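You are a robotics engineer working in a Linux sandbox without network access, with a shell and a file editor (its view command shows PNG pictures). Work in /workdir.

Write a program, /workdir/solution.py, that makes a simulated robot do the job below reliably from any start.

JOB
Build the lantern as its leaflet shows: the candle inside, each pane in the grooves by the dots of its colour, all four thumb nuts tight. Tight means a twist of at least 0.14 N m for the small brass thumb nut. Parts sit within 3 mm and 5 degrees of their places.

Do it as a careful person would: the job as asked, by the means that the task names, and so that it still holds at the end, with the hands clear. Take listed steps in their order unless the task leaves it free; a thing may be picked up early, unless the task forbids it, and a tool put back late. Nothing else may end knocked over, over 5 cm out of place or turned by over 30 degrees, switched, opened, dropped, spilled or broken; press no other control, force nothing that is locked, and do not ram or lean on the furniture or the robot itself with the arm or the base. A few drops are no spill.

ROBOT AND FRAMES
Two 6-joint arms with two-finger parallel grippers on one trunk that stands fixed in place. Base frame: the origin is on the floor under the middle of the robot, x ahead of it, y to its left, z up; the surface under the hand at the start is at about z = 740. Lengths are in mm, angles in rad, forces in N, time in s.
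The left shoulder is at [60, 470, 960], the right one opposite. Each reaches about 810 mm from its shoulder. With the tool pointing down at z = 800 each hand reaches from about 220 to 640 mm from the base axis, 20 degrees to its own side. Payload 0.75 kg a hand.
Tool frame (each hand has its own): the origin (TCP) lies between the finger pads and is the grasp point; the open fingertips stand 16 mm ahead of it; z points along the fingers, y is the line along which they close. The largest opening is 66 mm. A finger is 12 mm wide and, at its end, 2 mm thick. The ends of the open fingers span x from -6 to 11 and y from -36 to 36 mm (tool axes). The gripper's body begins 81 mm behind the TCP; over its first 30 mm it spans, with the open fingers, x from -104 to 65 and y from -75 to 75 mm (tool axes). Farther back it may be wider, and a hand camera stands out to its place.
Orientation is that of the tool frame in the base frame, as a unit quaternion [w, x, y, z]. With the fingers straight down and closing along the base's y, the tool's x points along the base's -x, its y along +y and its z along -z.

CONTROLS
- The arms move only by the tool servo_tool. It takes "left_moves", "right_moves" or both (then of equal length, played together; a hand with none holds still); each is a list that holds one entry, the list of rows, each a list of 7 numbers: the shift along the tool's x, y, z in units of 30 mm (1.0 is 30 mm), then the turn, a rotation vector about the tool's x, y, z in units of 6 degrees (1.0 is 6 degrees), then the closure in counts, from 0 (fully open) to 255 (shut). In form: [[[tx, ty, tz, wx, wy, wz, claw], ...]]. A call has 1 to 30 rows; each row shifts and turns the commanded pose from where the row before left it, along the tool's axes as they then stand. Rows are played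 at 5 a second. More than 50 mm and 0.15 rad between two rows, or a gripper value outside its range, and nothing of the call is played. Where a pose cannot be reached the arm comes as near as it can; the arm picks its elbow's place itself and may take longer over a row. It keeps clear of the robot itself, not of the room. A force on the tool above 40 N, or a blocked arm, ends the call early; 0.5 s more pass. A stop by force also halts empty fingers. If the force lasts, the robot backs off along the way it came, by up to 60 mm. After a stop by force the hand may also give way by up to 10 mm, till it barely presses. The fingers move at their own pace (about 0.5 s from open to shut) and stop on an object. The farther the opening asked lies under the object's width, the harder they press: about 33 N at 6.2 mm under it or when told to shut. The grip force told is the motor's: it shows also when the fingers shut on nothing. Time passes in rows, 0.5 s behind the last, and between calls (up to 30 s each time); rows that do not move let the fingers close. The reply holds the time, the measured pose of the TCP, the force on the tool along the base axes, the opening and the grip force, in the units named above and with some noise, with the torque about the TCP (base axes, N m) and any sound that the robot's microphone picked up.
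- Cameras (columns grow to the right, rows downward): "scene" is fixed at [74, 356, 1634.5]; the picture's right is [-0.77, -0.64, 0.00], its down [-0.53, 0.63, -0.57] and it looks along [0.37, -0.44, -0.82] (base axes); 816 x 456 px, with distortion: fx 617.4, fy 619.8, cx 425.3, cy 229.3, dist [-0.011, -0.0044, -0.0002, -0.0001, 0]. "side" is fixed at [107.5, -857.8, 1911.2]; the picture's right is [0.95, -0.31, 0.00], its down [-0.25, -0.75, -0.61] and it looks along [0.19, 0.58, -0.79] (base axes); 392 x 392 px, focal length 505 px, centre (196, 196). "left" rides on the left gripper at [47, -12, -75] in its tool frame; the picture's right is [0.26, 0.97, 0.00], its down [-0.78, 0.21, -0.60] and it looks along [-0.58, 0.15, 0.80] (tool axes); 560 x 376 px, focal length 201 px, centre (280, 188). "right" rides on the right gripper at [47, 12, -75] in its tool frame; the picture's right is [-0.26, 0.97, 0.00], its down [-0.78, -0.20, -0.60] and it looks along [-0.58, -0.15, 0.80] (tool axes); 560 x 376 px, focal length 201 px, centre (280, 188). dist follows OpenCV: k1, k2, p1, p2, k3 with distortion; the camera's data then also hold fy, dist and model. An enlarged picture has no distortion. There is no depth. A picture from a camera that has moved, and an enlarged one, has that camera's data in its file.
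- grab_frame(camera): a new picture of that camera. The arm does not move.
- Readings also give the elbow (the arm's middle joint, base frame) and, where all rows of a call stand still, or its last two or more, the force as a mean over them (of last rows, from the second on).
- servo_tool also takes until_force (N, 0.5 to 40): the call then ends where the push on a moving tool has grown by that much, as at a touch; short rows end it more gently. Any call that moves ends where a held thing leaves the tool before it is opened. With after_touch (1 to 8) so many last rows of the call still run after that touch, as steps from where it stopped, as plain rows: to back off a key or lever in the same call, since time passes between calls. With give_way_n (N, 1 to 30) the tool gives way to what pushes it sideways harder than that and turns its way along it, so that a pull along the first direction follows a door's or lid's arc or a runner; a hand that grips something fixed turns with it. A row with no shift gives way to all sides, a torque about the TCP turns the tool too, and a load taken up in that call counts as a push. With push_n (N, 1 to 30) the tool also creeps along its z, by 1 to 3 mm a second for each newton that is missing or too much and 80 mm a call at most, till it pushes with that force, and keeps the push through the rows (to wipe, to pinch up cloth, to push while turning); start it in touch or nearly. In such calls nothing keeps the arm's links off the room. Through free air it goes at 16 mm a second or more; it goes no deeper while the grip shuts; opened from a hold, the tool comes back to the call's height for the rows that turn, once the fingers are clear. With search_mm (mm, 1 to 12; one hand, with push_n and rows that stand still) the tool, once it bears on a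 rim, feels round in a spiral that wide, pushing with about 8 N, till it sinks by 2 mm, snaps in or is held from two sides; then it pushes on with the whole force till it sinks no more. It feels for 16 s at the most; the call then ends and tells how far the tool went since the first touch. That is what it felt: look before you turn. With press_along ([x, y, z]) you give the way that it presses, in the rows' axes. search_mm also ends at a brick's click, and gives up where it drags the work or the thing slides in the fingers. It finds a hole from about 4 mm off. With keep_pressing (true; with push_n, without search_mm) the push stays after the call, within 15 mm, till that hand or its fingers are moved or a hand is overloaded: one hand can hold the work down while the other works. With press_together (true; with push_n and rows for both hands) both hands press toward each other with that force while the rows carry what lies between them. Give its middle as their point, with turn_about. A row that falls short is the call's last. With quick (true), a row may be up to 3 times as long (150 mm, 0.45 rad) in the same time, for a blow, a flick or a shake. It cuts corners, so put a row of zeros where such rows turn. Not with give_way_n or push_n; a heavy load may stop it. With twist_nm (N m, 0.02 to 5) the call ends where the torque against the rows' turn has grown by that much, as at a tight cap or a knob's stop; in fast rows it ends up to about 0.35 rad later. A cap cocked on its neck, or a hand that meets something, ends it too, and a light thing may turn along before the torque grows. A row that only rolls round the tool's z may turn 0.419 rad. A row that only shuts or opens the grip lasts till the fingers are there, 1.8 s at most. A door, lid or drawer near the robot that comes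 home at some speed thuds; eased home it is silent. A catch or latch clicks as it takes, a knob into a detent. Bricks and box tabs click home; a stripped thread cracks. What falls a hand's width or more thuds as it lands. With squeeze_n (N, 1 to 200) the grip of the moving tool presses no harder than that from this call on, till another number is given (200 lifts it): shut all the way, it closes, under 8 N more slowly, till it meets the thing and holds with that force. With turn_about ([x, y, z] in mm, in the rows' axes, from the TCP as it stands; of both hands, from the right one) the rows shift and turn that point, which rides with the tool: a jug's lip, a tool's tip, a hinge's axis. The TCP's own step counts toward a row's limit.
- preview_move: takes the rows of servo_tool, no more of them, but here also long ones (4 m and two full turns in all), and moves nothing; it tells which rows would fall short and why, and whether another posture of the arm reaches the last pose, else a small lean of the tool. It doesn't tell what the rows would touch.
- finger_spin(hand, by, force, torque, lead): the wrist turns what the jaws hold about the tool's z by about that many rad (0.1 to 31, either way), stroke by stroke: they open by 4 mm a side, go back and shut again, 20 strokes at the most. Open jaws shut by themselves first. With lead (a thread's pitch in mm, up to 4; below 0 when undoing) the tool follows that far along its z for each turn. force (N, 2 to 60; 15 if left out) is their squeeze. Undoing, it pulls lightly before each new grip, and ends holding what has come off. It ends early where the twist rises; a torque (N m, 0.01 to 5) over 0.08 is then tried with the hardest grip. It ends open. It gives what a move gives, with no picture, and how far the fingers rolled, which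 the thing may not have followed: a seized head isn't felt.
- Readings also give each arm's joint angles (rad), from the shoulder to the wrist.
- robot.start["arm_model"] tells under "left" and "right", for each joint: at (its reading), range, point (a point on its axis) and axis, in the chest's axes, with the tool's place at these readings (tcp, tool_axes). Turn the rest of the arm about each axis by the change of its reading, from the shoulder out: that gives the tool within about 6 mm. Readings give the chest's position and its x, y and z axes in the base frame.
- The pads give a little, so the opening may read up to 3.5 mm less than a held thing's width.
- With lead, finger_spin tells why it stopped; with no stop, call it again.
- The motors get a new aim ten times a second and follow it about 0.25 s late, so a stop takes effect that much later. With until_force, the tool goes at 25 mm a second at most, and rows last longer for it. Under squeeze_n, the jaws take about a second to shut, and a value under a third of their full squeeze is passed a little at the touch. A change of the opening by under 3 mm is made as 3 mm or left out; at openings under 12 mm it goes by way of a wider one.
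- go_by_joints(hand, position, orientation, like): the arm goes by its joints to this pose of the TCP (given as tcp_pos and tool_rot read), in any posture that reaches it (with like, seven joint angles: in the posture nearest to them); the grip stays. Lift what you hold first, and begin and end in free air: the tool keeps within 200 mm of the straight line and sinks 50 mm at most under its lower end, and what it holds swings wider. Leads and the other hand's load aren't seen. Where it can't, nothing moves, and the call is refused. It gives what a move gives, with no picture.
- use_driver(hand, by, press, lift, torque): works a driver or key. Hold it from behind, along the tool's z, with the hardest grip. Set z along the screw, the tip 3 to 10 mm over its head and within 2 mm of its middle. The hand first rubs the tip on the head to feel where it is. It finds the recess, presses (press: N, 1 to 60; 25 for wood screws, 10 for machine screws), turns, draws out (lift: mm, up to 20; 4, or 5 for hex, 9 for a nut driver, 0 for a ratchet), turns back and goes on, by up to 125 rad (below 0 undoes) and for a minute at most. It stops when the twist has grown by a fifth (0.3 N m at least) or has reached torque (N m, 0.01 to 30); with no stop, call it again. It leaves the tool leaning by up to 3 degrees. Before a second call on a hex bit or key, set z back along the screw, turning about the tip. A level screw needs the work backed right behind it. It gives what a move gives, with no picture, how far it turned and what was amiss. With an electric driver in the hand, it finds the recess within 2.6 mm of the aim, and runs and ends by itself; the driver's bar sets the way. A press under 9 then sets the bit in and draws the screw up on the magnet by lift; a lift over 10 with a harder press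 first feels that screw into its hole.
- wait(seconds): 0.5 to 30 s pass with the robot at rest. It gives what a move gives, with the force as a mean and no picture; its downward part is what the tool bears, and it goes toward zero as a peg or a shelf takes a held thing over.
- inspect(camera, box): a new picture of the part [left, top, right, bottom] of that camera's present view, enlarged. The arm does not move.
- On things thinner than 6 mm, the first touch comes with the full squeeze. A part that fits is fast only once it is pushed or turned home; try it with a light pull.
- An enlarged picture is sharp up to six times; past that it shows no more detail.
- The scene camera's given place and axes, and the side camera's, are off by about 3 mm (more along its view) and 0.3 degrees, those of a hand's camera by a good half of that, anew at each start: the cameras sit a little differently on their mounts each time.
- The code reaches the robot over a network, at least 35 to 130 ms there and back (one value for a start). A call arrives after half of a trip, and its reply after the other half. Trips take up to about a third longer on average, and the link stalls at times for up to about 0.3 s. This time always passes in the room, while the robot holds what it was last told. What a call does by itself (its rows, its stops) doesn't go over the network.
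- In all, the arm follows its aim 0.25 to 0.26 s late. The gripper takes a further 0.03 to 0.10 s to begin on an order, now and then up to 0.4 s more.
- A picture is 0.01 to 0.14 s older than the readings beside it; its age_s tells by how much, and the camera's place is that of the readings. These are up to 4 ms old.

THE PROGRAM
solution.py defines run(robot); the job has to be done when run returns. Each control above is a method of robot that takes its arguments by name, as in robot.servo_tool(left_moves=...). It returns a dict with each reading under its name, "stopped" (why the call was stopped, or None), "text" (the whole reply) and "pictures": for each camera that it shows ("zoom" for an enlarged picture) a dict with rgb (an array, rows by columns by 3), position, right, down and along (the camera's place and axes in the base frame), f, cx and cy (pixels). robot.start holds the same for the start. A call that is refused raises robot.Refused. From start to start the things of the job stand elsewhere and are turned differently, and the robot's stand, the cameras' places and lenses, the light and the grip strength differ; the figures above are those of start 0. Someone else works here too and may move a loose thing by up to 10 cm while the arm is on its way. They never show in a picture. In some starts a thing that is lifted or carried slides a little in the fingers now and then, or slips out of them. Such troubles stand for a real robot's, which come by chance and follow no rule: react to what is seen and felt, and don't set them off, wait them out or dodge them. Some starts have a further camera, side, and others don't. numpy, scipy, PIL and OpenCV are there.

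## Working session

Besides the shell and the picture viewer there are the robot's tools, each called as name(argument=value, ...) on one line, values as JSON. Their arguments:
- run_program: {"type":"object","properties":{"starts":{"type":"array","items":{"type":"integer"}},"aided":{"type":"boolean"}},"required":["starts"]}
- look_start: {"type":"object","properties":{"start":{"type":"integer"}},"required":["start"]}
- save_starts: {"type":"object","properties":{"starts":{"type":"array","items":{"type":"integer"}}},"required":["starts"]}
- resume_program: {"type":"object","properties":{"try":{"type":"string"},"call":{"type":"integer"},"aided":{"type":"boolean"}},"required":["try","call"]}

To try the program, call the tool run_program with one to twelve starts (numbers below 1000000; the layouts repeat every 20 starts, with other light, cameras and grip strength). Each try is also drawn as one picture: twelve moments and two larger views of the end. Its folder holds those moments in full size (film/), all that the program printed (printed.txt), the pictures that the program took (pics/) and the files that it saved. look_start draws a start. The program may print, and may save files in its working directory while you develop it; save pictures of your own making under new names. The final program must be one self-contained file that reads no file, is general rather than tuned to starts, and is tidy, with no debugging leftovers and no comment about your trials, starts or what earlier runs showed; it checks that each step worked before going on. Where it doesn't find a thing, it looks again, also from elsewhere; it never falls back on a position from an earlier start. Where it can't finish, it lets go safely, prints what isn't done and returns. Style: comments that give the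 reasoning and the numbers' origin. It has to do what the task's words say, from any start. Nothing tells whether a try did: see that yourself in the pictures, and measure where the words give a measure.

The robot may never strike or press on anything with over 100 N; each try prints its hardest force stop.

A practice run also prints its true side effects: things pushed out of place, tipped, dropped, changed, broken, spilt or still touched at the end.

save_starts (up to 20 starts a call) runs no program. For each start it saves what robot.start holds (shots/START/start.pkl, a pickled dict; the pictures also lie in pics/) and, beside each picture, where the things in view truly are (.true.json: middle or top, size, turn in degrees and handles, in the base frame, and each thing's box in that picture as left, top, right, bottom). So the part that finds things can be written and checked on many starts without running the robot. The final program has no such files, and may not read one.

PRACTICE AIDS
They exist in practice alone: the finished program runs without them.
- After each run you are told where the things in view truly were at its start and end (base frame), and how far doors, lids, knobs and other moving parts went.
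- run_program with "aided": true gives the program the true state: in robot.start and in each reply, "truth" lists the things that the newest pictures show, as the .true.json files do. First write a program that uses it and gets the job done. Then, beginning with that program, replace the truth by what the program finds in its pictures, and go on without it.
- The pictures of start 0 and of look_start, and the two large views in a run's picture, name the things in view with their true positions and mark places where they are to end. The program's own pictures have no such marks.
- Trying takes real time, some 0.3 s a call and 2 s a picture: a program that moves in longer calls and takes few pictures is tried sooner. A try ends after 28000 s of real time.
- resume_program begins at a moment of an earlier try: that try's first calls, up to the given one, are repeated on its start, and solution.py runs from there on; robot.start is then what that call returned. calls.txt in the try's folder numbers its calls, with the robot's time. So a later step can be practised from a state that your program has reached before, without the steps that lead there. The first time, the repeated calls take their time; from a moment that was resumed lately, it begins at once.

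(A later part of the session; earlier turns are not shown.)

```bash
cd /workdir && cat src/p5_bench.py src/p1b_kit.py
```

```text
# ----------------------------------------------------------------------------
# The bench: where things are, and how the hands get round them
# ----------------------------------------------------------------------------

UNDER_ROOF = block(66, 66, TABLE - ROOF_TOP, 0)     # no room for a hand, which has to rise from wherever it is


class Thing:
    """A part with its pose as last seen; while a hand has it, held is its pose in the tool's frame."""

    def __init__(self, kind, pose):
        self.kind, self.pose = kind, pose
        self.held = None
        self.fitted = False         # it is in the lantern
        self.done = False           # and needs no more work

    @property
    def place(self):
        return self.pose[:3, 3]


def distances(points, obstacles):
    """From each point to the nearest obstacle."""
    return np.min([solid.distance(apply(inverse(pose), points)) for solid, pose in obstacles], axis=0)


def clearance(parts, obstacles):
    """The narrowest gap between two lists of (solid, pose), counted up to 40 mm."""
    middles = np.array([apply(pose, solid.middle) for solid, pose in parts]).reshape(-1, 3)
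    radii, gap = np.array([solid.radius for solid, _ in parts]), 40.0
    for obstacle in obstacles:
        for k in np.flatnonzero(distances(middles, [obstacle]) - radii < gap):
            gap = min(gap, gap_between(*parts[k], *obstacle))
    return gap


def gripper_at(tool, opening):
    return [(solid, tool) for solid in PALM] + fingers_at(tool, opening)


def solids_at(kind, pose):
    return [(solid, pose) for solid in kind.solids]


def lowest(parts):
    return min(apply(pose, solid.points)[:, 2].min() for solid, pose in parts)


class Bench:
    def __init__(self, robot):
        self.robot = robot
        self.left, self.right = self.arms = Arm(robot, "left"), Arm(robot, "right")
        self.things = []
        self.holders = []
        self.lost = []              # where parts were when they went missing

    def other(self, arm):
        return self.left if arm is self.right else self.right

    def all_of(self, kind):
        return [thing for thing in self.things if thing.kind is kind]

    @property
    def base(self):
        return self.all_of(BASE)[0]

    @property
    def roof(self):
        return self.all_of(ROOF)[0]

    def obstacles(self, but=()):
        solids = list(self.holders)
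        for thing in self.things:
            if thing not in but and thing.held is None:
                solids += solids_at(thing.kind, thing.pose)
                solids += [(UNDER_ROOF, thing.pose)] * (thing.kind is ROOF and thing.fitted)
        return solids

    def hand_at(self, arm, tool):
        """The gripper and its load."""
        load = solids_at(arm.thing.kind, tool @ arm.thing.held) if arm.thing else []
        return gripper_at(tool, arm.width) + load

    # --- getting about ---

    def rest_pose(self, arm, bend=1):
        """Out of the way in front of the shoulder; with the wrist bent up, the fingers point ahead."""
        if bend > 0:
            return frame((290, arm.sign * 420, 1020), tool_axes(-arm.sign * 0.3))
        return frame((470, arm.sign * 290, 1030), tool_axes(-arm.sign * 0.4, 1.36))

    def park(self, arm):
        """Take a hand out of the way; the other one goes first if it stands between."""
        bend = np.sign(arm.q[4])
        if norm((arm.pose - self.rest_pose(arm, bend))[:3, 3]) < 30:
            return
        if self.route(arm, self.rest_pose(arm, bend), bend) is None:
            other = self.other(arm)
            self.travel(other, self.rest_pose(other, np.sign(other.q[4])), np.sign(other.q[4]))
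        self.travel(arm, self.rest_pose(arm, bend), bend)

    def use(self, arm):
        """Make room for a hand."""
        self.park(self.other(arm))

    def route(self, arm, goal, bend):
        """Up, across and down, as low as is clear by 15 mm, else where it is clearest; None if there is no way.

        Nothing on the table overhangs, so only the other hand can be in the way of the upright legs.
        """
        other = self.other(arm)
        other_hand, ways = self.hand_at(other, other.pose), []
        obstacles = self.obstacles() + other_hand
        for top in np.arange(min(arm.pose[2, 3], goal[2, 3]), 1160, 20):
            up, down = (arm.column(pose, UP * max(top - pose[2, 3], 0), bend) for pose in (arm.pose, goal))
            if not (up and down):
                continue
            gap = min(clearance(self.hand_at(arm, arm.pose_at(q)), other_hand) for q in up + down)
            for q in up[-1:] + arm.swing(up[-1], down[-1], 100):
                if gap > 7:
                    hand = self.hand_at(arm, arm.pose_at(q))
                    gap = min(gap, lowest(hand) - TABLE - 5, clearance(hand, obstacles))
            if gap > 7:
                ways.append((gap, up[1:] + arm.swing(up[-1], down[-1]) + down[-2::-1] + down[:1]))
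            if gap > 15:
                break
        return max(ways, key=lambda way: way[0], default=(0, None))[1]

    def travel(self, arm, goal, bend=1):
        if np.sign(arm.q[4]) != bend:
            self.park(arm)
            arm.go_by_joints(arm.angles_for(self.rest_pose(arm, bend), bend))
        path = self.route(arm, goal, bend)
        if path is None:
            raise Trouble(f"the {arm.side} hand has no free way to {goal[:3, 3].round()}")
        arm.follow(path)

    def lookout(self, arm, target, height=1110, heading=0.0, back=40):
        """Take the camera to the given height, as nearly over the target as the arm gets; tells whether it could.

        The fingers leave a band from -7 to 31 degrees off the tool's axis free; the target goes in its middle.
        """
        self.use(arm)
        ahead = about_z(heading)[:, 0]
        eye = np.array([*(target - back * ahead)[:2], height])
        for _ in range(20):
            axes = tool_axes(heading, np.arctan2((target - eye) @ ahead, height - target[2]) - 0.21)
            pose = frame(eye - axes @ arm.mount[:3, 3], axes)
            if (arm.angles_for(pose, 1, 590) is not None
                    and clearance(self.hand_at(arm, pose), self.obstacles()) > 25):
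                self.travel(arm, pose)
                return True
            eye -= 20 * unit((eye - arm.shoulder) * FLAT)
        return False

    # --- finding things ---

    def measure(self, arm, kind, guess, half=14):
        """Enlarge the picture round a standing part: its pose, or None if it isn't there.

        The colour cues find it roughly, unless the camera looks from as low as the part itself.
        """
        view = arm.look(np.vstack([apply(guess, kind.shape) + half * shift for shift in circle(1, 0, 4)]), 1.05)
        rough = guess
        if view.camera[2, 3] > apply(guess, kind.shape)[:, 2].max() + 30:
            yaws = yaw_of(guess) + np.arange(-2, 3) * 0.05 if kind.period > 2 else None
            score, rough = spot(kind, view, guess[:3, 3], half, yaws)[0]
            if score < kind.score:
                return None
        if kind.dots is not None:
            pose, count = fit_dots(view, rough, kind.dots)
            return upright(*pose[:2, 3], guess[2, 3], yaw_of(pose)) if count >= 15 else None
        others = [(solid, pose) for solid, pose in self.obstacles()
                  if solid not in kind.solids or norm(pose[:2, 3] - rough[:2, 3]) > 25]
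        if kind.holder and guess[2, 3] > TABLE + 3:
            others.append((kind.holder, rough))
        # A post's cues tell little of its turn, and its place only within about 10 mm.
        turns, spread = ((0, 0.52, -0.52), (6, 6, 0.3, 0, 0, 0.18)) if kind is POST else \
            ((0,), (3, 3, 0.3, 0, 0, 0.05 * bool(kind.period)))
        pose, share = max((fit_outline(view, rough @ upright(0, 0, 0, yaw), kind, spread, others=others)
                           for yaw in turns), key=lambda fit: fit[1])
        return upright(*pose[:2, 3], guess[2, 3], yaw_of(pose)) if share > kind.share else None

    def lose(self, thing, place):
        self.things.remove(thing)
        self.lost.append(place * FLAT + UP * (TABLE + 20))

    def look_again(self, arm, thing):
        """Measure a standing part anew; tells how far it was from where it was thought to be."""
        before = thing.pose
        pose = self.measure(arm, thing.kind, before)
        if pose is None:
            self.lose(thing, thing.place)
            raise Trouble(f"the {thing.kind.name} isn't at {thing.place[:2].round()} any more")
        turned = wrapped(yaw_of(pose) - yaw_of(before), thing.kind.period or 1e-9)
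        thing.pose = upright(*pose[:3, 3], yaw_of(before) + turned)
        return norm(thing.place - before[:3, 3])

    def confirm(self, arm, thing):
        """Look at a new find from closer by. Patterns on the floor shift with the viewpoint and drop out."""
        for heading in (0.0, -arm.sign * 0.7):
            self.lookout(arm, thing.place + UP * 30, 1035, heading, back=50)
            pose = self.measure(arm, thing.kind, thing.pose)
            if pose is not None and norm(pose[:3, 3] - thing.place) < 9:
                thing.pose = pose
                self.holders += [(thing.kind.holder, pose)] * bool(thing.kind.holder)
                return
        self.things.remove(thing)

    def search(self, arm, target, kinds, half=150):
        """From where the hand is, add the parts of these kinds that are missing and stand round the target."""
        view = arm.look(target + corners((-half, -half * 1.3, 0), (half, half * 1.3, 0)), 0.8)
        known = len(self.things)
        for kind in kinds:
            if len(self.all_of(kind)) == kind.count:
                continue
            middle = np.r_[target[:2], kind.level]
            if kind is LEAFLET:
                score, pose = spot(kind, view, middle, half, np.arange(-0.5, 0.5, 0.03))[0]
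                self.things += [Thing(kind, pose)] * (score > kind.score)
                continue
            for score, guess in spot(kind, view, middle, half, count=kind.count + 1):
                if (score > kind.score and len(self.all_of(kind)) < kind.count and self.is_new(kind, guess)
                        and view.sees(apply(guess, [kind.shape.mean(axis=0)]), self.obstacles())[0]):
                    pose = self.measure(arm, kind, guess)
                    if pose is not None and self.is_new(kind, pose):
                        self.things.append(Thing(kind, pose))
        for thing in sorted(self.things[known:], key=lambda thing: thing.place[1]):
            if thing.kind is not LEAFLET:
                self.confirm(arm, thing)

    def is_new(self, kind, pose):
        return all(norm((thing.place - pose[:3, 3])[:2]) > max(kind.width, 15) for thing in self.all_of(kind))

    def missing(self):
        return [kind for kind in KINDS if len(self.all_of(kind)) < kind.count]

    def survey(self, middle):
        """Look over the table till every part is known: first round where one went missing,
        then in rows to either side of the middle, and all that a second time from other sides."""
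        for heading, shift, back in ((0, 0, 60), (0.5, 110, 140)):
            looks = [(arm, place, back) for place in self.lost
                     for arm in sorted(self.arms, key=lambda arm: norm(place - arm.shoulder))]
            for arm, sideways in ((self.right, (-140, -360)), (self.left, (80, 300))):
                # The hand stays this side of the middle, as the leaflet stands behind it.
                looks += [(arm, middle * FLAT + (x, y + arm.sign * shift, TABLE + 30), max(back, x + 20))
                          for k, y in enumerate(sideways) for x in (-110, 20, 150)[::1 - 2 * k]]
            for arm, target, distance in looks:
                if self.missing() and self.lookout(arm, target, heading=-arm.sign * heading, back=distance):
                    self.search(arm, target, KINDS)
        if self.missing() == [LEAFLET]:     # it is only an obstacle: take all behind the parts for it
            edge = max(apply(pose, solid.points)[:, 0].max() for solid, pose in self.obstacles())
            self.things.append(Thing(LEAFLET, upright(edge + 10, middle[1], TABLE)))
        if self.missing():
            raise Trouble("not found: " + ", ".join(kind.name for kind in self.missing()))
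        self.lost = []

# ----------------------------------------------------------------------------
# The kit, as measured in enlarged pictures
# ----------------------------------------------------------------------------

TABLE = 740.0
BASE_TOP = TABLE + 22
ROD_TOP = TABLE + 144
HOLDER_TOP = TABLE + 26
RODS = np.array([(47, 47, 0), (-47, 47, 0), (-47, -47, 0), (47, -47, 0)], float)
SIDE_COLOURS = ("yellow", "blue", "green", "red")   # at the base's +x, +y, -x and -y
POST_LENGTH, PANE_HEIGHT, ROOF_PLATE = 108.0, 103.0, 10.0
POCKET = 4.0            # depth of those for the posts and the candle
POST_TOP = BASE_TOP - POCKET + POST_LENGTH
ROOF_TOP = POST_TOP + ROOF_PLATE
NUT_START = 4.0         # a nut meets its thread this far over the roof, six turns from its seat
PITCH = 0.7
TIGHT = 0.14            # N m, from the job


def four_ways(points):
    """The points, and the same turned by one, two and three right angles."""
    return np.vstack([np.asarray(points, float) @ about_z(k * np.pi / 2).T for k in range(4)])


def border_dots():
    """125 gold dots, evenly spread along a square of 126 mm with 3 mm corners."""
    straight, dots = 120, []
    quarter = straight + 1.5 * np.pi
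    for k in range(125):
        side, way = divmod(k * 4 * quarter / 125, quarter)
        arc = max(way - straight, 0) / 3
        spot = (60 + 3 * np.cos(arc), min(way, straight) - 60 + 3 * np.sin(arc), 1.2)
        dots.append(about_z(side * np.pi / 2) @ spot)
    return dots


# A dot is (x, y, radius). SIDE_DOTS has the eight coloured ones of each side of the base.
SIDE_DOTS = four_ways([(35, 0, 5.2)] + [(55.5, 9.5 * k, 5 - 0.65 * abs(k))
                                        for k in range(-3, 4)]).reshape(4, 8, 3)
BASE_DOTS = np.vstack([circle(25.5, 1.5, 28), *SIDE_DOTS, border_dots()])
TEAL_DOTS = circle(38, 6.3, 16)[1::2]
ROOF_DOTS = np.vstack([TEAL_DOTS] + [circle(out, radius, 8) for out, radius in
                                     ((23.6, 5.0), (36.2, 2.2), (41.6, 3.0), (47.2, 2.1))])
FLAT = (1, 1, 0)


def post_marks():
    """Edges inside a post's outline, as (point, direction, normal of the face it is on)."""
    marks = [((9, y, z), UP, (1, 0, 0)) for y in (-1.85, 1.85) for z in np.linspace(8, 100, 16)]
    marks += [(point, np.cross(UP, point), UP) for point in circle(2.9, POST_LENGTH - 1.3, 24)[:6]]
    return four_ways(np.reshape(marks, (-1, 3))).reshape(-1, 3, 3)


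def block(x, y, bottom, top, at=(0, 0, 0)):
    """A box of the given half widths."""
    return Solid(corners((-x, -y, bottom), (x, y, top)) + at)


def drum(radius, bottom, top):
    return Solid(np.vstack([circle(radius * 1.04, z, 12) for z in (bottom, top)]))


@dataclass(eq=False)
class Kind:
    """A kind of part. It is measured by its painted dots if it has them, else by its outline."""
    name: str
    count: int
    level: float            # height of its frame's origin as it is laid out
    period: float           # the turn after which it looks the same; 0 if it is round
    shape: np.ndarray       # points whose hull is its outline
    solids: list            # what the hands keep clear of
    cues: list              # colours, each with points of the part that show it
    score: float = 0.22     # least score of its cues, and least share of its outline that must show:
    share: float = 0.5      # each lies between what true parts and chance patterns reach
    width: float = 0.0      # where it is gripped
    hold: tuple = (0, 0)    # the height of the gripped point, and how far ahead of the TCP that lies
    holder: Solid = None    # the piece of holder that it stands in
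    dots: np.ndarray = None
    marks: np.ndarray = None


def pane_kind(colour):
    return Kind(
        f"{colour} pane", 1, TABLE + 6, np.pi, width=3.0, hold=(93, 0),
        shape=np.vstack([corners((-41, -1.5, 2.5), (41, 1.5, 100.5)),
                         corners((-39.5, -1.2, 0), (39.5, 1.2, PANE_HEIGHT))]),
        solids=[block(41, 1.5, 0, PANE_HEIGHT)], holder=block(50, 25, -6, 20),
        cues=[(colour, [(x, 0, 100) for x in range(-38, 39, 19)]),
              (colour, [(x, 0, z) for x in (-37, 37) for z in (50, 70, 88)]),
              ("no " + colour, [(x, 0, 110) for x in range(-44, 45, 22)] + [(-47, 0, 100), (47, 0, 100)])])


PANES = {colour: pane_kind(colour) for colour in SIDE_COLOURS}
# The frames of the base and the roof lie in their painted faces, all others at the part's foot.
BASE = Kind(
    "base", 1, BASE_TOP, 2 * np.pi, width=5.0, hold=(45, 4), dots=BASE_DOTS,
    shape=corners((-66, -66, -22), (66, 66, 0)),
    solids=[block(66, 66, -22, 0)] + [block(2.5, 2.5, 0, ROD_TOP - BASE_TOP, rod) for rod in RODS],
    cues=[*zip(SIDE_COLOURS, SIDE_DOTS * FLAT), ("black", four_ways([(10, 10, 0), (38, 22, 0)]))])
ROOF = Kind(
    "roof", 1, TABLE + ROOF_PLATE, np.pi / 2, score=0.12, width=24.0, hold=(8, 12), dots=ROOF_DOTS,
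    shape=corners((-66, -66, -ROOF_PLATE), (66, 66, 0)),
    solids=[block(66, 66, -ROOF_PLATE, 0), drum(12, 0, 28)],
    cues=[("teal", np.vstack([TEAL_DOTS * 0.88, TEAL_DOTS * 1.12]) * FLAT),
          ("black", four_ways([(56, 56, 0), (56, 38, 0), (38, 56, 0)]))])
POST = Kind(
    "post", 4, TABLE + 6, np.pi / 2, share=0.6, width=18.0, hold=(78, 0), marks=post_marks(),
    shape=np.vstack([corners((-9, -9, 2.5), (9, 9, 105.5)), corners((-8.3, -8.3, 0), (8.3, 8.3, POST_LENGTH))]),
    solids=[block(9, 9, 0, POST_LENGTH)], holder=block(33, 33, -6, 20),
    cues=[("brown", four_ways([(6, 6, 106)])), ("brown", four_ways([(6, 6, 26), (6, 6, 66)])),
          ("no brown", four_ways([(15, 9, 112), (15, -9, 112)])), ("no brown", four_ways([(17, 12, 21), (17, -12, 21)]))])
NUT = Kind(
    "nut", 4, TABLE, 0, score=0.58, share=0.3, width=20.0, hold=(5.5, 13),
    shape=turned_shape((9.9, 0), (9.9, 10.7), (7.5, 13.3), (4.5, 15.2), (1, 16)),
    solids=[drum(10, 0, 16)],
    cues=[("brass", np.vstack([circle(7, 8, 8), circle(3, 8, 4)])), *[("no brass", circle(17, 8, 12))] * 2])
CANDLE = Kind(
    "candle", 1, TABLE, 0, score=0.55, share=0.38, width=38.0, hold=(13, 12),
    shape=turned_shape((19, 0), (19, 23.3), (18.3, 24)),
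    solids=[drum(19, 0, 23), block(4, 4, 23, 42)],
    cues=[("white", circle(15, 22, 12)), *[("no white", circle(31, 14, 12))] * 2])
# Of the leaflet only the foot's line is looked for. The sheet leans back by over 25 degrees.
LEAFLET = Kind(
    "leaflet", 1, TABLE, 2 * np.pi, score=0.55, shape=None,
    solids=[Solid(np.vstack([corners((0, -350, 0), (200, 350, 0)), corners((130, -350, 280), (200, 350, 280))]))],
    cues=[("white", [(2, y, 5) for y in range(-120, 121, 20)]),
          ("no white", [(-5, y, 0) for y in range(-120, 121, 20)]),
          ("white", [(x, y, 2.5 * x) for x in (15, 30) for y in (-100, 0, 100)])])
KINDS = [ROOF, *PANES.values(), POST, CANDLE, NUT, LEAFLET]     # what is looked for beside the base


# ----------------------------------------------------------------------------
# The gripper, in the tool's frame, as seen by the other hand's camera
# ----------------------------------------------------------------------------

FINGER = Solid(np.vstack([corners((-6, 0, 16), (9, 2, 16)), corners((-29, 3, -45), (29, 29, -45)),
                          corners((-22, 3, -73), (22, 29, -73))]))
PALM = [Solid(corners(low, high)) for low, high in (
    ((-25, -78, -97), (25, 78, -73)),       # rail
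    ((20, -26, -93), (66, 26, -70)),        # camera
    ((-120, -32, -140), (30, 32, -96)),     # motor and rear bracket
    ((-45, -45, -240), (45, 45, -140)))]    # wrist
HAND_POINTS = np.vstack([solid.points for solid in PALM] + [FINGER.points + (0, 26, 0), FINGER.points - (0, 55, 0)])
# The plate that the arms stand on, and their feet, as preview_move reports them.
TRUNK = [block(180, 650, 700, 836), block(167, 110, 836, 900, (0, 470, 0)), block(167, 110, 836, 900, (0, -470, 0))]
MIRRORED = np.diag([1.0, -1, 1, 1])


def fingers_at(tool, opening):
    return [(FINGER, tool @ side @ frame((0, opening / 2, 0))) for side in (np.eye(4), MIRRORED)]
```

```bash
cd /workdir && cat src/p2_view.py | sed -n 1,270p; cat src/dev.py src/e6.py src/e9.py; cat fk.py tp.py res.sh ed.py
```

```text
# ----------------------------------------------------------------------------
# Pictures
# ----------------------------------------------------------------------------

def camera_pose(picture):
    axes = np.array([picture["right"], picture["down"], picture["along"]]).T
    return frame(picture["position"], Rotation.from_matrix(axes).as_matrix())


class View:
    """A picture with the pose of its camera and, for a hand's, the state of that arm."""

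    def __init__(self, picture, camera, arm=None):
        self.rgb, self.camera, self.f = picture["rgb"], camera, picture["f"]
        # The given centre counts from a pixel's corner, OpenCV from its middle.
        self.lens = np.array([[self.f, 0, picture["cx"] - 0.5],
                              [0, picture.get("fy", self.f), picture["cy"] - 0.5], [0, 0, 1]])
        self.size = np.array(self.rgb.shape[1::-1])
        self.side = arm and arm.side
        if arm:
            self.q, self.tool, self.width = arm.q.copy(), arm.pose, arm.width

    def project(self, points):
        seen = apply(inverse(self.camera), points) @ self.lens.T
        return seen[..., :2] / np.maximum(seen[..., 2:], 1.0)

    def shows(self, pixels, border=0):
        return ((pixels > border) & (pixels < self.size - 1 - border)).all(axis=-1)

    def sees(self, points, others=()):
        """Which points are in the picture and hidden by neither the fingers nor the other solids."""
        seen = self.shows(self.project(points), 4)
        for solid, pose in [*(fingers_at(self.tool, self.width) if self.side else ()), *others]:
            back = inverse(pose)
            seen &= ~solid.hides(apply(back, self.camera[:3, 3]), apply(back, points), 1.0)
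        return seen

    def scale_at(self, point):
        """Pixels a mm."""
        return self.f / max(apply(inverse(self.camera), point)[2], 1.0)

    def box_round(self, points, margin):
        """The box to enlarge so that the points fill the picture; None for all of it."""
        pixels = np.clip(self.project(points), 0, self.size)
        low, high = pixels.min(axis=0), pixels.max(axis=0)
        share = max(((high - low) / self.size).max() * margin, 1 / 6)   # sharp up to six times
        if share > 0.92:
            return None
        half = self.size * share / 2
        middle = np.clip((low + high) / 2, half, self.size - half)
        return [int(round(v)) for v in np.r_[middle - half, middle + half]]

    def plan(self, plane, half, scale, image=None):
        """The picture as it lies on a plane's x and y, and the map from there back to pixels."""
        to_mm = np.array([[1 / scale, 0, -half], [0, 1 / scale, -half], [0, 0, 1]])
        back = self.lens @ (inverse(self.camera) @ plane)[:3, [0, 1, 3]] @ to_mm
        count = int(2 * half * scale) + 1
        flat = cv2.warpPerspective(self.rgb if image is None else image, back, (count, count),
                                   flags=cv2.WARP_INVERSE_MAP | cv2.INTER_LINEAR)
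        grid = np.arange(count)
        flat[back[2, 0] * grid + back[2, 1] * grid[:, None] + back[2, 2] < 10] = 0   # behind the lens
        return flat, back


def colour_map(rgb, colour):
    """How clearly each pixel has a named colour, from 0 to 1.

    Hues are ratios of the channels, with room for the cameras' colour casts.
    Brightness is taken against the lit table, as the exposure varies.
    """
    r, g, b = np.moveaxis(rgb.astype(np.float32) + 8, -1, 0)
    wood = (r > 1.1 * g) & (r < 1.6 * g) & (b < 0.7 * g) & (b > 0.45 * g) & (r > 90)
    light = np.maximum(r, g) / (np.percentile(r[wood], 60) if wood.mean() > 0.03 else 160)
    tests = {
        "red": lambda: [(r - 1.9 * np.maximum(g, b)) / r * 3, (r - 40) / 10],
        "green": lambda: [(g - 1.25 * np.maximum(r, b)) / g * 4],
        "blue": lambda: [(b - 1.35 * np.maximum(r, g)) / b * 4],
        "yellow": lambda: [(g - 2.4 * b) / g * 4, (g / r - 0.68) * 15],
        "teal": lambda: [(np.minimum(g, b) - 1.4 * r) / g * 5],
        "brass": lambda: [(g * g / (r * b) - 1.45) * 4, (r / g - 0.85) * 10],
        "white": lambda: [(b / np.maximum(r, g) - 0.6) * 8, (light - 0.5) * 8],
        "black": lambda: [(0.42 - light) * 10, (b / r - 0.6) * 6],
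        "brown": lambda: [(0.6 - light) * 8, (r / g - 1.08) * 12],
    }[colour]()
    return np.prod(np.clip(tests, 0, 1), axis=0, dtype=np.float32)


def spot(kind, view, middle, half, yaws=None, count=1):
    """Where within a level square a picture shows the cues of a kind: [(score, pose)].

    The score is the product of the cues' shares, so every cue has to be there.
    """
    scale = float(np.clip(50 / half, 0.4, 1))
    shown = np.ones(view.rgb.shape[:2], np.float32)
    for solid, pose in fingers_at(view.tool, view.width) if view.side else ():
        cv2.fillConvexPoly(shown, cv2.convexHull(view.project(apply(pose, solid.points)).astype(np.int32)), 0)
    blur = 0.6 / scale * view.scale_at(middle)
    maps = []
    for colour, _ in kind.cues:
        there = colour_map(view.rgb, colour.split()[-1])
        maps.append(cv2.GaussianBlur((1 - there if colour.startswith("no ") else there) * shown, (0, 0), blur))
    if yaws is None:
        yaws = np.arange(0, kind.period or 0.01, 0.3 if kind is POST else 0.06)
    scores = []
    for yaw in yaws:
        stand = upright(*middle, yaw)
        means = [np.mean([view.plan(frame(point), half, scale, image)[0] for point in apply(stand, points)], axis=0)
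                 for image, (_, points) in zip(maps, kind.cues)]
        scores.append(np.prod(means, axis=0))
    best, turned, found = np.max(scores, axis=0), np.argmax(scores, axis=0), []
    for _ in range(count):
        row, column = np.unravel_index(best.argmax(), best.shape)
        x, y = np.array([column, row]) / scale - half + middle[:2]
        found.append((float(best[row, column]), upright(x, y, middle[2], yaws[turned[row, column]])))
        cv2.circle(best, (int(column), int(row)), int(19 * scale), 0, -1)
    return found


def draw_dots(dots, half, scale):
    """Dots as a picture to match."""
    count = int(2 * half * scale) + 1
    image = np.zeros((count, count), np.uint8)
    for x, y, radius in dots:
        centre = np.round((np.array([x, y]) + half) * scale * 16).astype(int)
        cv2.circle(image, tuple(centre), int(radius * scale * 16), 255, -1, cv2.LINE_AA, 4)
    return image.astype(np.float32) / 255


def peak_shift(a, b, c):
    """Where the top of a parabola through three neighbours lies."""
    return 0.5 * (a - c) / np.minimum(a - 2 * b + c, -1e-9)


def match_dots(view, pose, dots, chosen, search):
    """Find the chosen painted dots within so many mm of where the pose puts them."""
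    half, scale = 78, 4
    flat, back = view.plan(pose, half, scale, view.rgb.max(axis=2).astype(np.float32))
    blur = max(0.7, 0.6 * scale / view.scale_at(pose[:3, 3]))
    model = cv2.GaussianBlur(draw_dots(dots, half, scale), (0, 0), blur)
    points, pixels, m = [], [], int(search * scale)
    for x, y, radius in dots[chosen]:
        place = (np.array([x, y]) + half) * scale
        (u, v), w = place.round().astype(int), int((radius + 1.3) * scale)
        score = cv2.matchTemplate(flat[v - w - m:v + w + m + 1, u - w - m:u + w + m + 1],
                                  model[v - w:v + w + 1, u - w:u + w + 1], cv2.TM_CCOEFF_NORMED)
        row, column = np.unravel_index(score.argmax(), score.shape)
        if score[row, column] > 0.8 and 0 < min(row, column) and max(row, column) < 2 * m:
            place += [column - m + peak_shift(*score[row, column - 1:column + 2]),
                      row - m + peak_shift(*score[row - 1:row + 2, column])]
            pixel = back @ [*place, 1]
            points.append((x, y, 0))
            pixels.append(pixel[:2] / pixel[2])
    return np.reshape(points, (-1, 3)), np.reshape(pixels, (-1, 2))


def fit_dots(view, guess, dots, level=False):
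    """The pose of a painted face, and the number of its dots that bear it out.

    The large dots go first, as the small ones stand too close for a wide search.
    A face known to be level needs fewer: its height and lean are then held to what a calibrated arm makes of them.
    """
    hold = 0.1 / np.array([50, 50, 0.5, 0.002, 0.002, 1]) * level
    step = np.zeros(6)
    for search, smallest in ((4.5, 2.9), (3, 2.9), (2, 1.4), (1.5, 0), (1, 0)):
        points, pixels = match_dots(view, nudged(guess, step), dots, dots[:, 2] > smallest, search)
        if len(points) < (2 if level else 6):
            return guess, 0
        fit = least_squares(lambda x: np.r_[(view.project(apply(nudged(guess, x), points)) - pixels).ravel(), x * hold],
                            step, loss="soft_l1", f_scale=0.3, x_scale=[1, 1, 1, .01, .01, .01])
        step = fit.x
    return nudged(guess, step), (norm(fit.fun[:-6].reshape(-1, 2)) < 0.7).sum()


def fit_dots_near(view, guess, dots):
    """The same for a level face that may have been pushed by up to 15 mm."""
    fits = []
    for shift in [np.zeros(3), *circle(6, 0, 6), *circle(12, 0, 12)]:
        fits.append(fit_dots(view, guess @ frame(shift), dots, level=True))
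        if fits[-1][1] > 0.4 * len(dots):
            break
    return max(fits, key=lambda fit: fit[1])


def outline(view, pose, kind, others, count=160):
    """Visible points on a part's outline and marks, in its own frame, and their normals in the picture."""
    shape = kind.shape
    pixels = view.project(apply(pose, shape))
    first = cv2.convexHull(pixels.astype(np.float32), returnPoints=False)[:, 0]
    second = np.roll(first, -1)
    sides = pixels[second] - pixels[first]
    ends = np.r_[0, np.cumsum(norm(sides))]
    side, share = np.divmod(np.interp((np.arange(count) + 0.5) / count * ends[-1], ends, range(len(ends))), 1)
    side = side.astype(int)
    points = shape[first[side]] + share[:, None] * (shape[second[side]] - shape[first[side]])
    along = sides[side]
    if kind.marks is not None:
        at, way, face = kind.marks.transpose(1, 0, 2)
        facing = (unit(apply(inverse(pose), view.camera[:3, 3]) - at) * face).sum(axis=1) > 0.15
        at, way = at[facing], way[facing]
        points = np.vstack([points, at])
        along = np.vstack([along, view.project(apply(pose, at + 0.1 * way)) - view.project(apply(pose, at))])
    seen = view.sees(apply(pose, points), others)
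    return points[seen], (unit(along)[:, ::-1] * (1, -1))[seen]


def edge_maps(view):
    """For 12 directions, how clearly the colour changes along it at each pixel.

    A value of 1 is a few times the picture's own grain and wood texture.
    """
    image = cv2.GaussianBlur(np.sqrt(view.rgb.astype(np.float32)), (0, 0), 1.2)
    dx, dy = cv2.Sobel(image, -1, 1, 0), cv2.Sobel(image, -1, 0, 1)
    xx, xy, yy = (dx * dx).sum(axis=2), (dx * dy).sum(axis=2), (dy * dy).sum(axis=2)
    grain = 3 * np.sqrt(np.median(xx + yy)) + 0.2
    angles = np.arange(12) * np.pi / 12
    along = np.array([np.sqrt(np.maximum(c * c * xx + 2 * c * s * xy + s * s * yy, 0))
                      for c, s in zip(np.cos(angles), np.sin(angles))], np.float32)
    return np.maximum(along - np.roll(along, 6, axis=0), 0) / np.float32(grain)


def direction_of(normals):
    return np.round(np.arctan2(normals[:, 1], normals[:, 0]) * 12 / np.pi).astype(int) % 12


def fit_outline(view, pose, kind, spread, pivot=None, others=()):
    """Fit a part's outline to the picture's edges: (pose, share of the outline that was found).

    spread tells how far the pose may be off, as shifts and turns in the axes
    of the pivot, which is the part's own frame if left out. A random search
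    that narrows in three rounds comes first, then least squares.
    """
    pivot = pose if pivot is None else pivot
    held, spread, maps = inverse(pivot) @ pose, np.maximum(spread, 1e-6), edge_maps(view)
    scale, chance = view.scale_at(apply(pose, kind.shape.mean(axis=0))), np.random.default_rng(0)
    best = np.zeros((1, 6))
    for count, wide, blur in ((8000, 1, 0.8), (3000, 0.25, 0.45), (2000, 0.08, 0.25)):
        points, normals = outline(view, nudged(pivot, best[0]) @ held, kind, others)
        if len(points) < 25:
            return pose, 0.0
        soft = np.array([cv2.GaussianBlur(m / (m + 1), (0, 0), max(blur * scale, 0.7)) for m in maps])
        soft[:, [0, -1]] = soft[:, :, [0, -1]] = 0
        steps = best[np.arange(count) % len(best)] + chance.normal(size=(count, 6)) * spread * wide
        moved = apply(held, points) @ Rotation.from_rotvec(steps[:, 3:]).inv().as_matrix() + steps[:, None, :3]
        pixels = np.clip(view.project(apply(pivot, moved)).round(), 0, view.size - 1).astype(int)
        score = soft[direction_of(normals), pixels[..., 1], pixels[..., 0]].mean(axis=1)
        best = steps[np.argsort(-score * (1 - 0.01 * norm(steps / spread) ** 2))[:40]]
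    step = best[0]
    for reach in (0.8, 0.5, 0.3):
        points, normals = outline(view, nudged(pivot, step) @ held, kind, others)
        if len(points) < 25:
            return pose, 0.0
        pixels = view.project(apply(nudged(pivot, step) @ held, points))
        offsets = np.linspace(-1, 1, 21) * max(reach * scale, 2)
        across = pixels[:, None] + normals[:, None] * offsets[:, None]
        layers = np.broadcast_to(direction_of(normals)[:, None], across.shape[:2])
        profile = ndimage.map_coordinates(maps, [layers, across[..., 1], across[..., 0]], order=1)
        top = profile.argmax(axis=1)
        strength = profile.max(axis=1) * (top % 20 > 0)
        edges, weight = pixels + normals * offsets[top, None], np.sqrt(strength / (strength + 1))

        def misses(trial):
            off = ((view.project(apply(nudged(pivot, trial) @ held, points)) - edges) * normals).sum(axis=1)
            return np.r_[off * weight, trial / spread]

        fit = least_squares(misses, step, loss="soft_l1", x_scale=spread)
        step = fit.x
    found = (abs(fit.fun[:-6]) < max(0.25 * scale, 1) * weight) & (strength > 0.4)
    return nudged(pivot, step) @ held, found.mean()


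# ---- dev only ----
import pickle, time, traceback
np.set_printoptions(precision=2, suppress=True, linewidth=220)
LOG=[]; TAG=['']; NOTE=open('note.txt','w'); ROB=[None]; CALLS=[0]
def note(*a): print(f'[{CALLS[0]}|{len(LOG)-1}]',*a,file=NOTE,flush=True)
_look=Arm.look
def look_logged(self,*a,**k):
    v=_look(self,*a,**k); d=dict(v.__dict__); d['rgb']=cv2.imencode('.png',d['rgb'])[1]
    LOG.append(dict(tag=TAG[0],view=d,mount=self.mount,clock=self.reply['clock'],call=CALLS[0])); return v
Arm.look=look_logged
_spot,_fo,_fd=spot,fit_outline,fit_dots
def spot(kind,view,middle,half,*a,**k):
    r=_spot(kind,view,middle,half,*a,**k)
    if r[0][0]>.1: LOG[-1].setdefault('spots',[]).append((kind.name,half,r))
    return r
def fit_outline(view,pose,kind,spread,pivot=None,others=()):
    r=_fo(view,pose,kind,spread,pivot,others); LOG[-1].setdefault('fits',[]).append((kind.name,pose,spread,pivot,r)); return r
def fit_dots(view,pose,dots,*a,**k):
    r=_fd(view,pose,dots,*a,**k); LOG[-1].setdefault('dots',[]).append((len(dots),pose,r)); return r
class Counting:
    def __init__(s,r): s.r=r; s.start=r.start; s.Refused=r.Refused; s.truth={}
    def __getattr__(s,n):
        f=getattr(s.r,n)
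        def g(**k):
            CALLS[0]+=1; r=f(**k)
            if r.get('truth'): s.truth=r['truth']
            odd=[l for l in r['text'].split('\n') if not l.startswith(('left_','right_','chest','clock','right joints allow','left joints allow','stops so far'))]
            if odd and n not in('inspect','grab_frame'): note('!!',n,odd)
            return r
        return g
def dump(b,**k):
    pickle.dump(dict(log=LOG,errors={a.side:a.errors for a in b.arms},things=[(t.kind.name,t.pose) for t in b.things],**k),open('log.pkl','wb'))
def rel(P): return np.r_[P[:3,3],np.degrees(turn_vector(P))].round(1)
KN={k.name:k for k in KINDS+[BASE]}
def checkpoint(b,name):
    st=dict(call=CALLS[0],things=[(t.kind.name,t.pose,t.held,t.fitted,t.done) for t in b.things],job=dict(lost=b.lost,first_stand=b.first_stand,within_reach=b.within_reach),holders=[([k.name for k in KINDS if k.holder is h][0],p) for h,p in b.holders],
        table=b.table and (b.table[0][0].points,b.table[0][1]),arms=[dict({k:v for k,v in a.__dict__.items() if k not in('robot','reply','thing')},thing=a.thing and b.things.index(a.thing)) for a in b.arms],
        pics={s:dict(b.robot.start['pictures'][s],rgb=None) for s in('left','right')})
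    pickle.dump(st,open(f'ck_{name}.pkl','wb')); note('== checkpoint',name,'clock',max(a.reply['clock'] for a in b.arms))
def restore(robot,st):
    b=Job.__new__(Job); r=b.robot=Counting(robot); CALLS[0]=st['call']; now=r.start
    r.start=dict(now,pictures={s:dict(p,rgb=np.zeros((376,560,3),np.uint8)) for s,p in st['pics'].items()})
    b.things=[]
    for n,p,h,f,d in st['things']: t=Thing(KN[n],p); t.held,t.fitted,t.done=h,f,d; b.things.append(t)
    b.holders=[(KN[n].holder,p) for n,p in st['holders']]; b.__dict__.update(st['job'])
    b.table=st['table'] and [(Solid(corners(st['table'][0].min(0),st['table'][0].max(0))),st['table'][1])]
    b.arms=[]
    for d in st['arms']:
        a=Arm.__new__(Arm); a.__dict__.update(d); a.robot=r; a.thing=None if d['thing'] is None else b.things[d['thing']]; a.reply={'clock':0}; a.aim_known=d.get('aim_known',True); b.arms.append(a)
    b.left,b.right=b.arms
    return b
def traced(cls,name,show):
    f=getattr(cls,name)
    def g(self,*a,**k):
        r=f(self,*a,**k); note(name,show(self,r,*a,**k)); return r
    setattr(cls,name,g)
def last_share():
    l=LOG[-1]; return [round(float(f[-1][1]),2) for f in l.get('fits',[])]+[int(d[-1][1]) for d in l.get('dots',[])][:4]
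traced(Bench,'look_again',lambda s,r,arm,t:f'{t.kind.name} {t.place[:2].round(1)} moved {r:.1f} {last_share()}')
traced(Hands,'look_at_base',lambda s,r,arm:f'{rel(r)} {last_share()}')
def upr(h): return np.degrees(np.arctan2(h[:2,2],-h[2,2])).round(1)
traced(Hands,'look_at_load',lambda s,r,arm:f'{arm.thing.kind.name} at {apply(arm.thing.held,UP*arm.thing.kind.hold[0]).round(1)} foot {arm.thing.held[:3,3].round(1)} lean {upr(arm.thing.held)} w {arm.width} {last_share()}')
_trim=Arm.trim
def trim_logged(s,goal,tip=(0,0,0),**k):
    c=CALLS[0]; f=lambda:(s.miss(goal,tip)*[1,1,1,57,57,57]).round(1); m=f(); r=_trim(s,goal,tip,**k); note('trim',m,'->',f(),CALLS[0]-c,r); return r
Arm.trim=trim_logged
traced(Hands,'height_over',lambda s,r,arm,seated:f'{r:.1f} off {rel(inverse(seated)@arm.pose@arm.thing.held)} F {arm.reply[arm.side+"_ft_force"]}')
traced(Hands,'look_at_roof',lambda s,r,arm:f'{rel(r)} {last_share()}')
traced(Hands,'twist',lambda s,r,arm:f'{r:.3f} w {arm.width} grip {arm.reply["right_grip_force"]}')
traced(Hands,'grip_nut_anew',lambda s,r,arm,nut:f'{nut.place.round(1)} in hand {apply(inverse(arm.pose),nut.place).round(1)} w {arm.width} {last_share()}')
traced(Planner,'plan_ferry',lambda s,r,t,*a,**k:f'{t.kind.name} {t.place[:2].round()} {r[0].side} {np.degrees(lean_of(r[1]@frame(axes=POINTING_DOWN))):.0f} {r[2][:2,3]}')
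traced(Planner,'plan_tow',lambda s,r,*a:[(rod,rel(p[-1])[[0,1,5]]) for rod,p in r])
traced(Planner,'plan_hand_over',lambda s,r,p:f'{rel(r[0]@p.held)} {rel(r[1])} {rel(r[2])}')
traced(Hands,'shows_in_place',lambda s,r,arm,t,*a:f'{t.kind.name} {r} {last_share()}')
traced(Hands,'tighten',lambda s,r,*a:f'{r:.3f}')
traced(Hands,'search_base',lambda s,r,arm:f'{rel(s.base.pose)} {last_share()}')
traced(Arm,'roll',lambda s,r,a,**k:f'{a:.2f} q {s.q[5]:.2f} T {s.wrist_torque():.3f} {bool(r)}')
traced(Job,'calibrate',lambda s,r:f'{r:.2f} {np.degrees(s.left.errors[:6]).round(1)} {np.degrees(s.right.errors[:6]).round(1)}')
traced(Bench,'survey',lambda s,r,*a:[(t.kind.name[:3],*t.place[:2].round().astype(int).tolist()) for t in s.things])
STEP=[0]; STOP=[99]
class Halt(BaseException): pass
def guarded(name):
    f=getattr(Job,name)
    def g(b,*a):
        STEP[0]+=1; TAG[0]=f'{STEP[0]}'+(name if name!='advance' else 'cal' if not b.things else 'survey' if b.missing() else 'tow' if not b.within_reach else b.unfinished()[0].name.split()[0])
        try: f(b,*a)
        except Exception as e:
            note('TROUBLE',TAG[0],repr(e)[:200],' '.join(x.name for x in traceback.extract_tb(e.__traceback__) if x.name!='g')); raise
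        if name=='advance':
            checkpoint(b,TAG[0]); STOP[0]-=1
            if STOP[0]<=0: raise Halt
    setattr(Job,name,g)
for n in('advance','recover','withdraw'): guarded(n)
_Job=Job; _run=run
def run(robot):
    global Job
    if robot.start['clock']>1:
        b=restore(robot,pickle.loads(base64.b64decode(STATE))); STOP[0]=COUNT; STEP[0]=int(''.join(c for c in AFTER if c.isdigit()))
        for a in b.arms:
            if a.side+'_tcp_pos' in robot.start: a.read(robot.start)
    else: b=Job(Counting(robot))
    Job=lambda r:b
    try: _run(b.robot)
    except Halt: print('halted')
    finally: dump(b)
def ty(b):
    n=[t['yaw'] for t in b.robot.truth if 'nut' in t['name'] and t['centre'][2]>800 and norm(np.array(t['centre'][:2])-b.right.pose[:2,3])<40]
    r=[t['yaw'] for t in b.robot.truth if 'roof' in t['name']]
    return round((n[0]-r[0]+180)%360-180,1) if n and r else None
def tq(b,arm,n=5):
    T=[arm.wrist_torque()]
    for _ in range(n): arm.read(b.robot.wait(seconds=.5)); T.append(arm.wrist_torque())
    return np.mean(T)
def st(b,arm,tag,n=0):
    T=tq(b,arm,n); r=arm.reply; F=arm.pose[:3,:3].T@r['right_ft_force']
    note('X',tag,f"q5 {arm.q[5]:.3f} lag {1e3*(arm.aim[5]-arm.q[5]):.0f} T {T:.3f} F {F.round(0)} w {arm.width} yaw",ty(b))
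def regrip(b,arm,nut,q6,height=18.5,dx=0,shut=True):
    arm.set_fingers(NUT.width+12); arm.roll(q6-arm.aim[5]); b.look_at_nut(arm,nut); arm.look()
    goal=frame((*nut.place[:2],ROOF_TOP+height),tool_axes(bearing(arm.pose[:3,1])-np.pi/2))@frame((dx,0,0))
    arm.trim(goal,across=0.6,height=0.7,lean_deg=1.5,yaw_deg=9); arm.relax()
    if shut: arm.set_fingers(0)
    st(b,arm,f'  regrip {apply(inverse(arm.pose),nut.place).round(1)}')
def rows(b,arm,spec,**k):
    mv=[[0,0,0,0,0,float(a/np.radians(6)),float(255*(1-o/66))] for a,o in spec]
    arm.aim=arm.aim+np.eye(6)[5]*sum(a for a,o in spec); arm.opening=spec[-1][1]
    if arm.read(b.robot.servo_tool(right_moves=[mv],**k))['stopped']: arm.aim=arm.q.copy()
def run(robot):
    b=restore(robot,pickle.loads(base64.b64decode(STATE))); arm=b.right
    for a in b.arms: a.read(robot.start)
    try:
        b.visit_base(arm); nut=b.start_nut(); total=0
        for k in range(12):
            q0=arm.q[5]; stop=arm.roll(WRIST_TURN-arm.aim[5],twist_nm=0.05); total+=arm.q[5]-q0
            st(b,arm,f'stroke {total:.1f} {bool(stop)}')
            nut.pose[2,3]=max(nut.place[2]-PITCH*(arm.q[5]-q0)/6.28,ROOF_TOP)
            b.grip_nut_anew(arm,nut)
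            if stop and total>30: break
        regrip(b,arm,nut,0); arm.roll(-0.8); st(b,arm,'back'); regrip(b,arm,nut,0)
        for k in range(18): arm.roll(0.06); st(b,arm,'ramp',1)
        for k in range(3):
            regrip(b,arm,nut,0); arm.roll(.55,row=.11); st(b,arm,'plain')
        for k in range(4):
            regrip(b,arm,nut,-2.8,shut=False); rows(b,arm,([(.2,29)]*2+[(.2,0)]*3)*5); st(b,arm,'slam5')
        for k in range(3):
            regrip(b,arm,nut,-2.8,shut=False); rows(b,arm,([(.0,40)]*3+[(.3,0)]*4)*4); st(b,arm,'wide4')
        for k in range(2):
            regrip(b,arm,nut,-2.8); rows(b,arm,[(.04,0)]*30); st(b,arm,'slow30')
    finally: dump(b)
"""kinematic dry run of the whole job on the true layouts"""
from tp import *
import ld, traceback
B=[None]; WORST={}; STAGE=['']; TIME=[0]
def check(arm,path):
    b=B[0]; other=b.other(arm)
    for q in path[::2]+path[-1:]:
        tool=arm.pose_at(q); skip=[t for t in b.things if norm((t.place-tool[:3,3])[:2])<(75 if t.kind is BASE and STAGE[0]=='tow' else 22)]
        g=clearance([(s,tool) for s in PALM],b.obstacles()+gripper_at(other.pose,other.width)); g=min(g,clearance(fingers_at(tool,arm.width),b.obstacles(skip+[t for t in b.things if t.kind.name.endswith('pane') or t.kind is ROOF])))
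        if STAGE[0]!='towing' and g<WORST.get(STAGE[0],(3,))[0]: WORST[STAGE[0]]=(round(float(g)),arm.side[0],tool[:3,3].round().tolist())
def follow(s,path,learn=True,**k):
    if path is None or any(q is None for q in path): raise Trouble('no path')
    check(s,path); s.q=path[-1].copy(); TIME[0]+=len(path)/5+.6
def trim(s,goal,*a,**k):
    q=s.angles_for(goal,None,605); assert q is not None,'trim'; s.q=q; TIME[0]+=3; return True
def fingers(s,o):
    s.opening=o; s.width=o or s.next.width-1
def gbj(s,q): s.aim_known=True; s.q=q.copy(); TIME[0]+=3
Arm.follow,Arm.trim,Arm.set_fingers,Arm.go_by_joints,Arm.relax,Arm.next=follow,trim,fingers,gbj,lambda s:None,None
Arm.roll=lambda s,*a,**k:None
Arm.look=lambda s,*a,**k:None
class FJ(Job):
    def look_again(s,arm,t,*a): return 0
    def look_at_base(s,arm,*a): return s.base.pose
    look_at_roof=look_at_base
    def look_at_load(s,arm): pass
    def look_at_offer(s,pane,*a): pane.pose=s.left.pose@pane.held
    def shows_in_place(s,*a): return True
    def tighten(s,*a): return .2
    def search_base(s,arm): s.lookout(arm,s.base.place)
    def stand_on(s,arm,seated): arm.move(seated@inverse(arm.thing.held)); return 0
    def close_on(s,arm,t,tool): arm.next=t.kind; super().close_on(arm,t,tool)
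    def tow(s,rod,poses):
        STAGE[0]='towing'; s.right.next=BASE; super().tow(rod,poses); STAGE[0]='tow'
    def run_down(s,arm,nut): arm.move(frame((*nut.place[:2],ROOF_TOP+18.5),arm.pose[:3,:3]))
    def ferry(s,t,*a,**k): COUNT[0]+=1; super().ferry(t,*a,**k)
COUNT=[0]
def dry(n,edit=None):
    b=B[0]=world(n,FJ); WORST.clear(); TIME[0]=0; COUNT[0]=0; t0=time.time()
    if edit: edit(b)
    for a in b.arms: a.q=a.angles_for(b.rest_pose(a),1)
    msg='ok'; b.first_stand=b.base.pose
    try:
        while b.unfinished(): STAGE[0]=b.unfinished()[0].name if b.within_reach else 'tow'; b.advance()
        STAGE[0]='end'; b.free_hands=lambda:None; b.withdraw()
    except Exception as e: msg=f'!! {STAGE[0]} {e!r} '+' '.join(f.name for f in traceback.extract_tb(e.__traceback__)[2:])
    print(n,msg,f'ferries {COUNT[0]} sim {TIME[0]:.0f} cpu {time.time()-t0:.0f}',WORST,flush=True); return b
if __name__=='__main__':
    for n in map(int,sys.argv[1:]): dry(n)
from ld import *
import time
class Fake:
    def __init__(s,n): s.start=pickle.load(open(f'/workdir/shots/{n}/start.pkl','rb'))
def add(b,k,p):
    b.things.append(Thing(k,p)); b.holders+=[(k.holder,p)]*bool(k.holder)
def world(n,cls=None):
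    b=(cls or Planner)(Fake(n)); L=layout(n)
    for k,ps in L.items():
        for p in ps: add(b,k,p)
    front=min(apply(p,s.points)[:,0].min() for s,p in b.obstacles())
    add(b,LEAFLET,upright(max(front+275,max(t.place[0] for t in b.all_of(POST))+50),L[BASE][0][1,3],TABLE)); 
    b.table=b.find_table(); return b
#!/bin/bash
# res.sh RUN CHECKPOINT [COUNT] : builds solution.py that resumes after the checkpoint; prints the call number
cd /workdir; python3 - "$@" <<'P'
import sys,base64,pickle
raw=open(f'runs/{sys.argv[1]}/ck_{sys.argv[2]}.pkl','rb').read()
open('src/state.py','w').write(f"import base64\nSTATE={base64.b64encode(raw)!r}\nAFTER={sys.argv[2]!r}\nCOUNT={sys.argv[3] if len(sys.argv)>3 else 99}\n"); print('call',pickle.loads(raw)['call'])
P
./build.sh src/dev.py src/state.py ${DEV:-src/e6.py}
def sub(path, pairs):
    path='/workdir/src/'+path; s=open(path).read()
    for a,b in pairs:
        if isinstance(a,tuple):
            i=s.index(a[0]); j=s.index(a[1],i) if a[1] else len(s); s=s[:i]+b+s[j:]
        else:
            assert a in s,(path,a); s=s.replace(a,b)
    open(path,'w').write(s)
```

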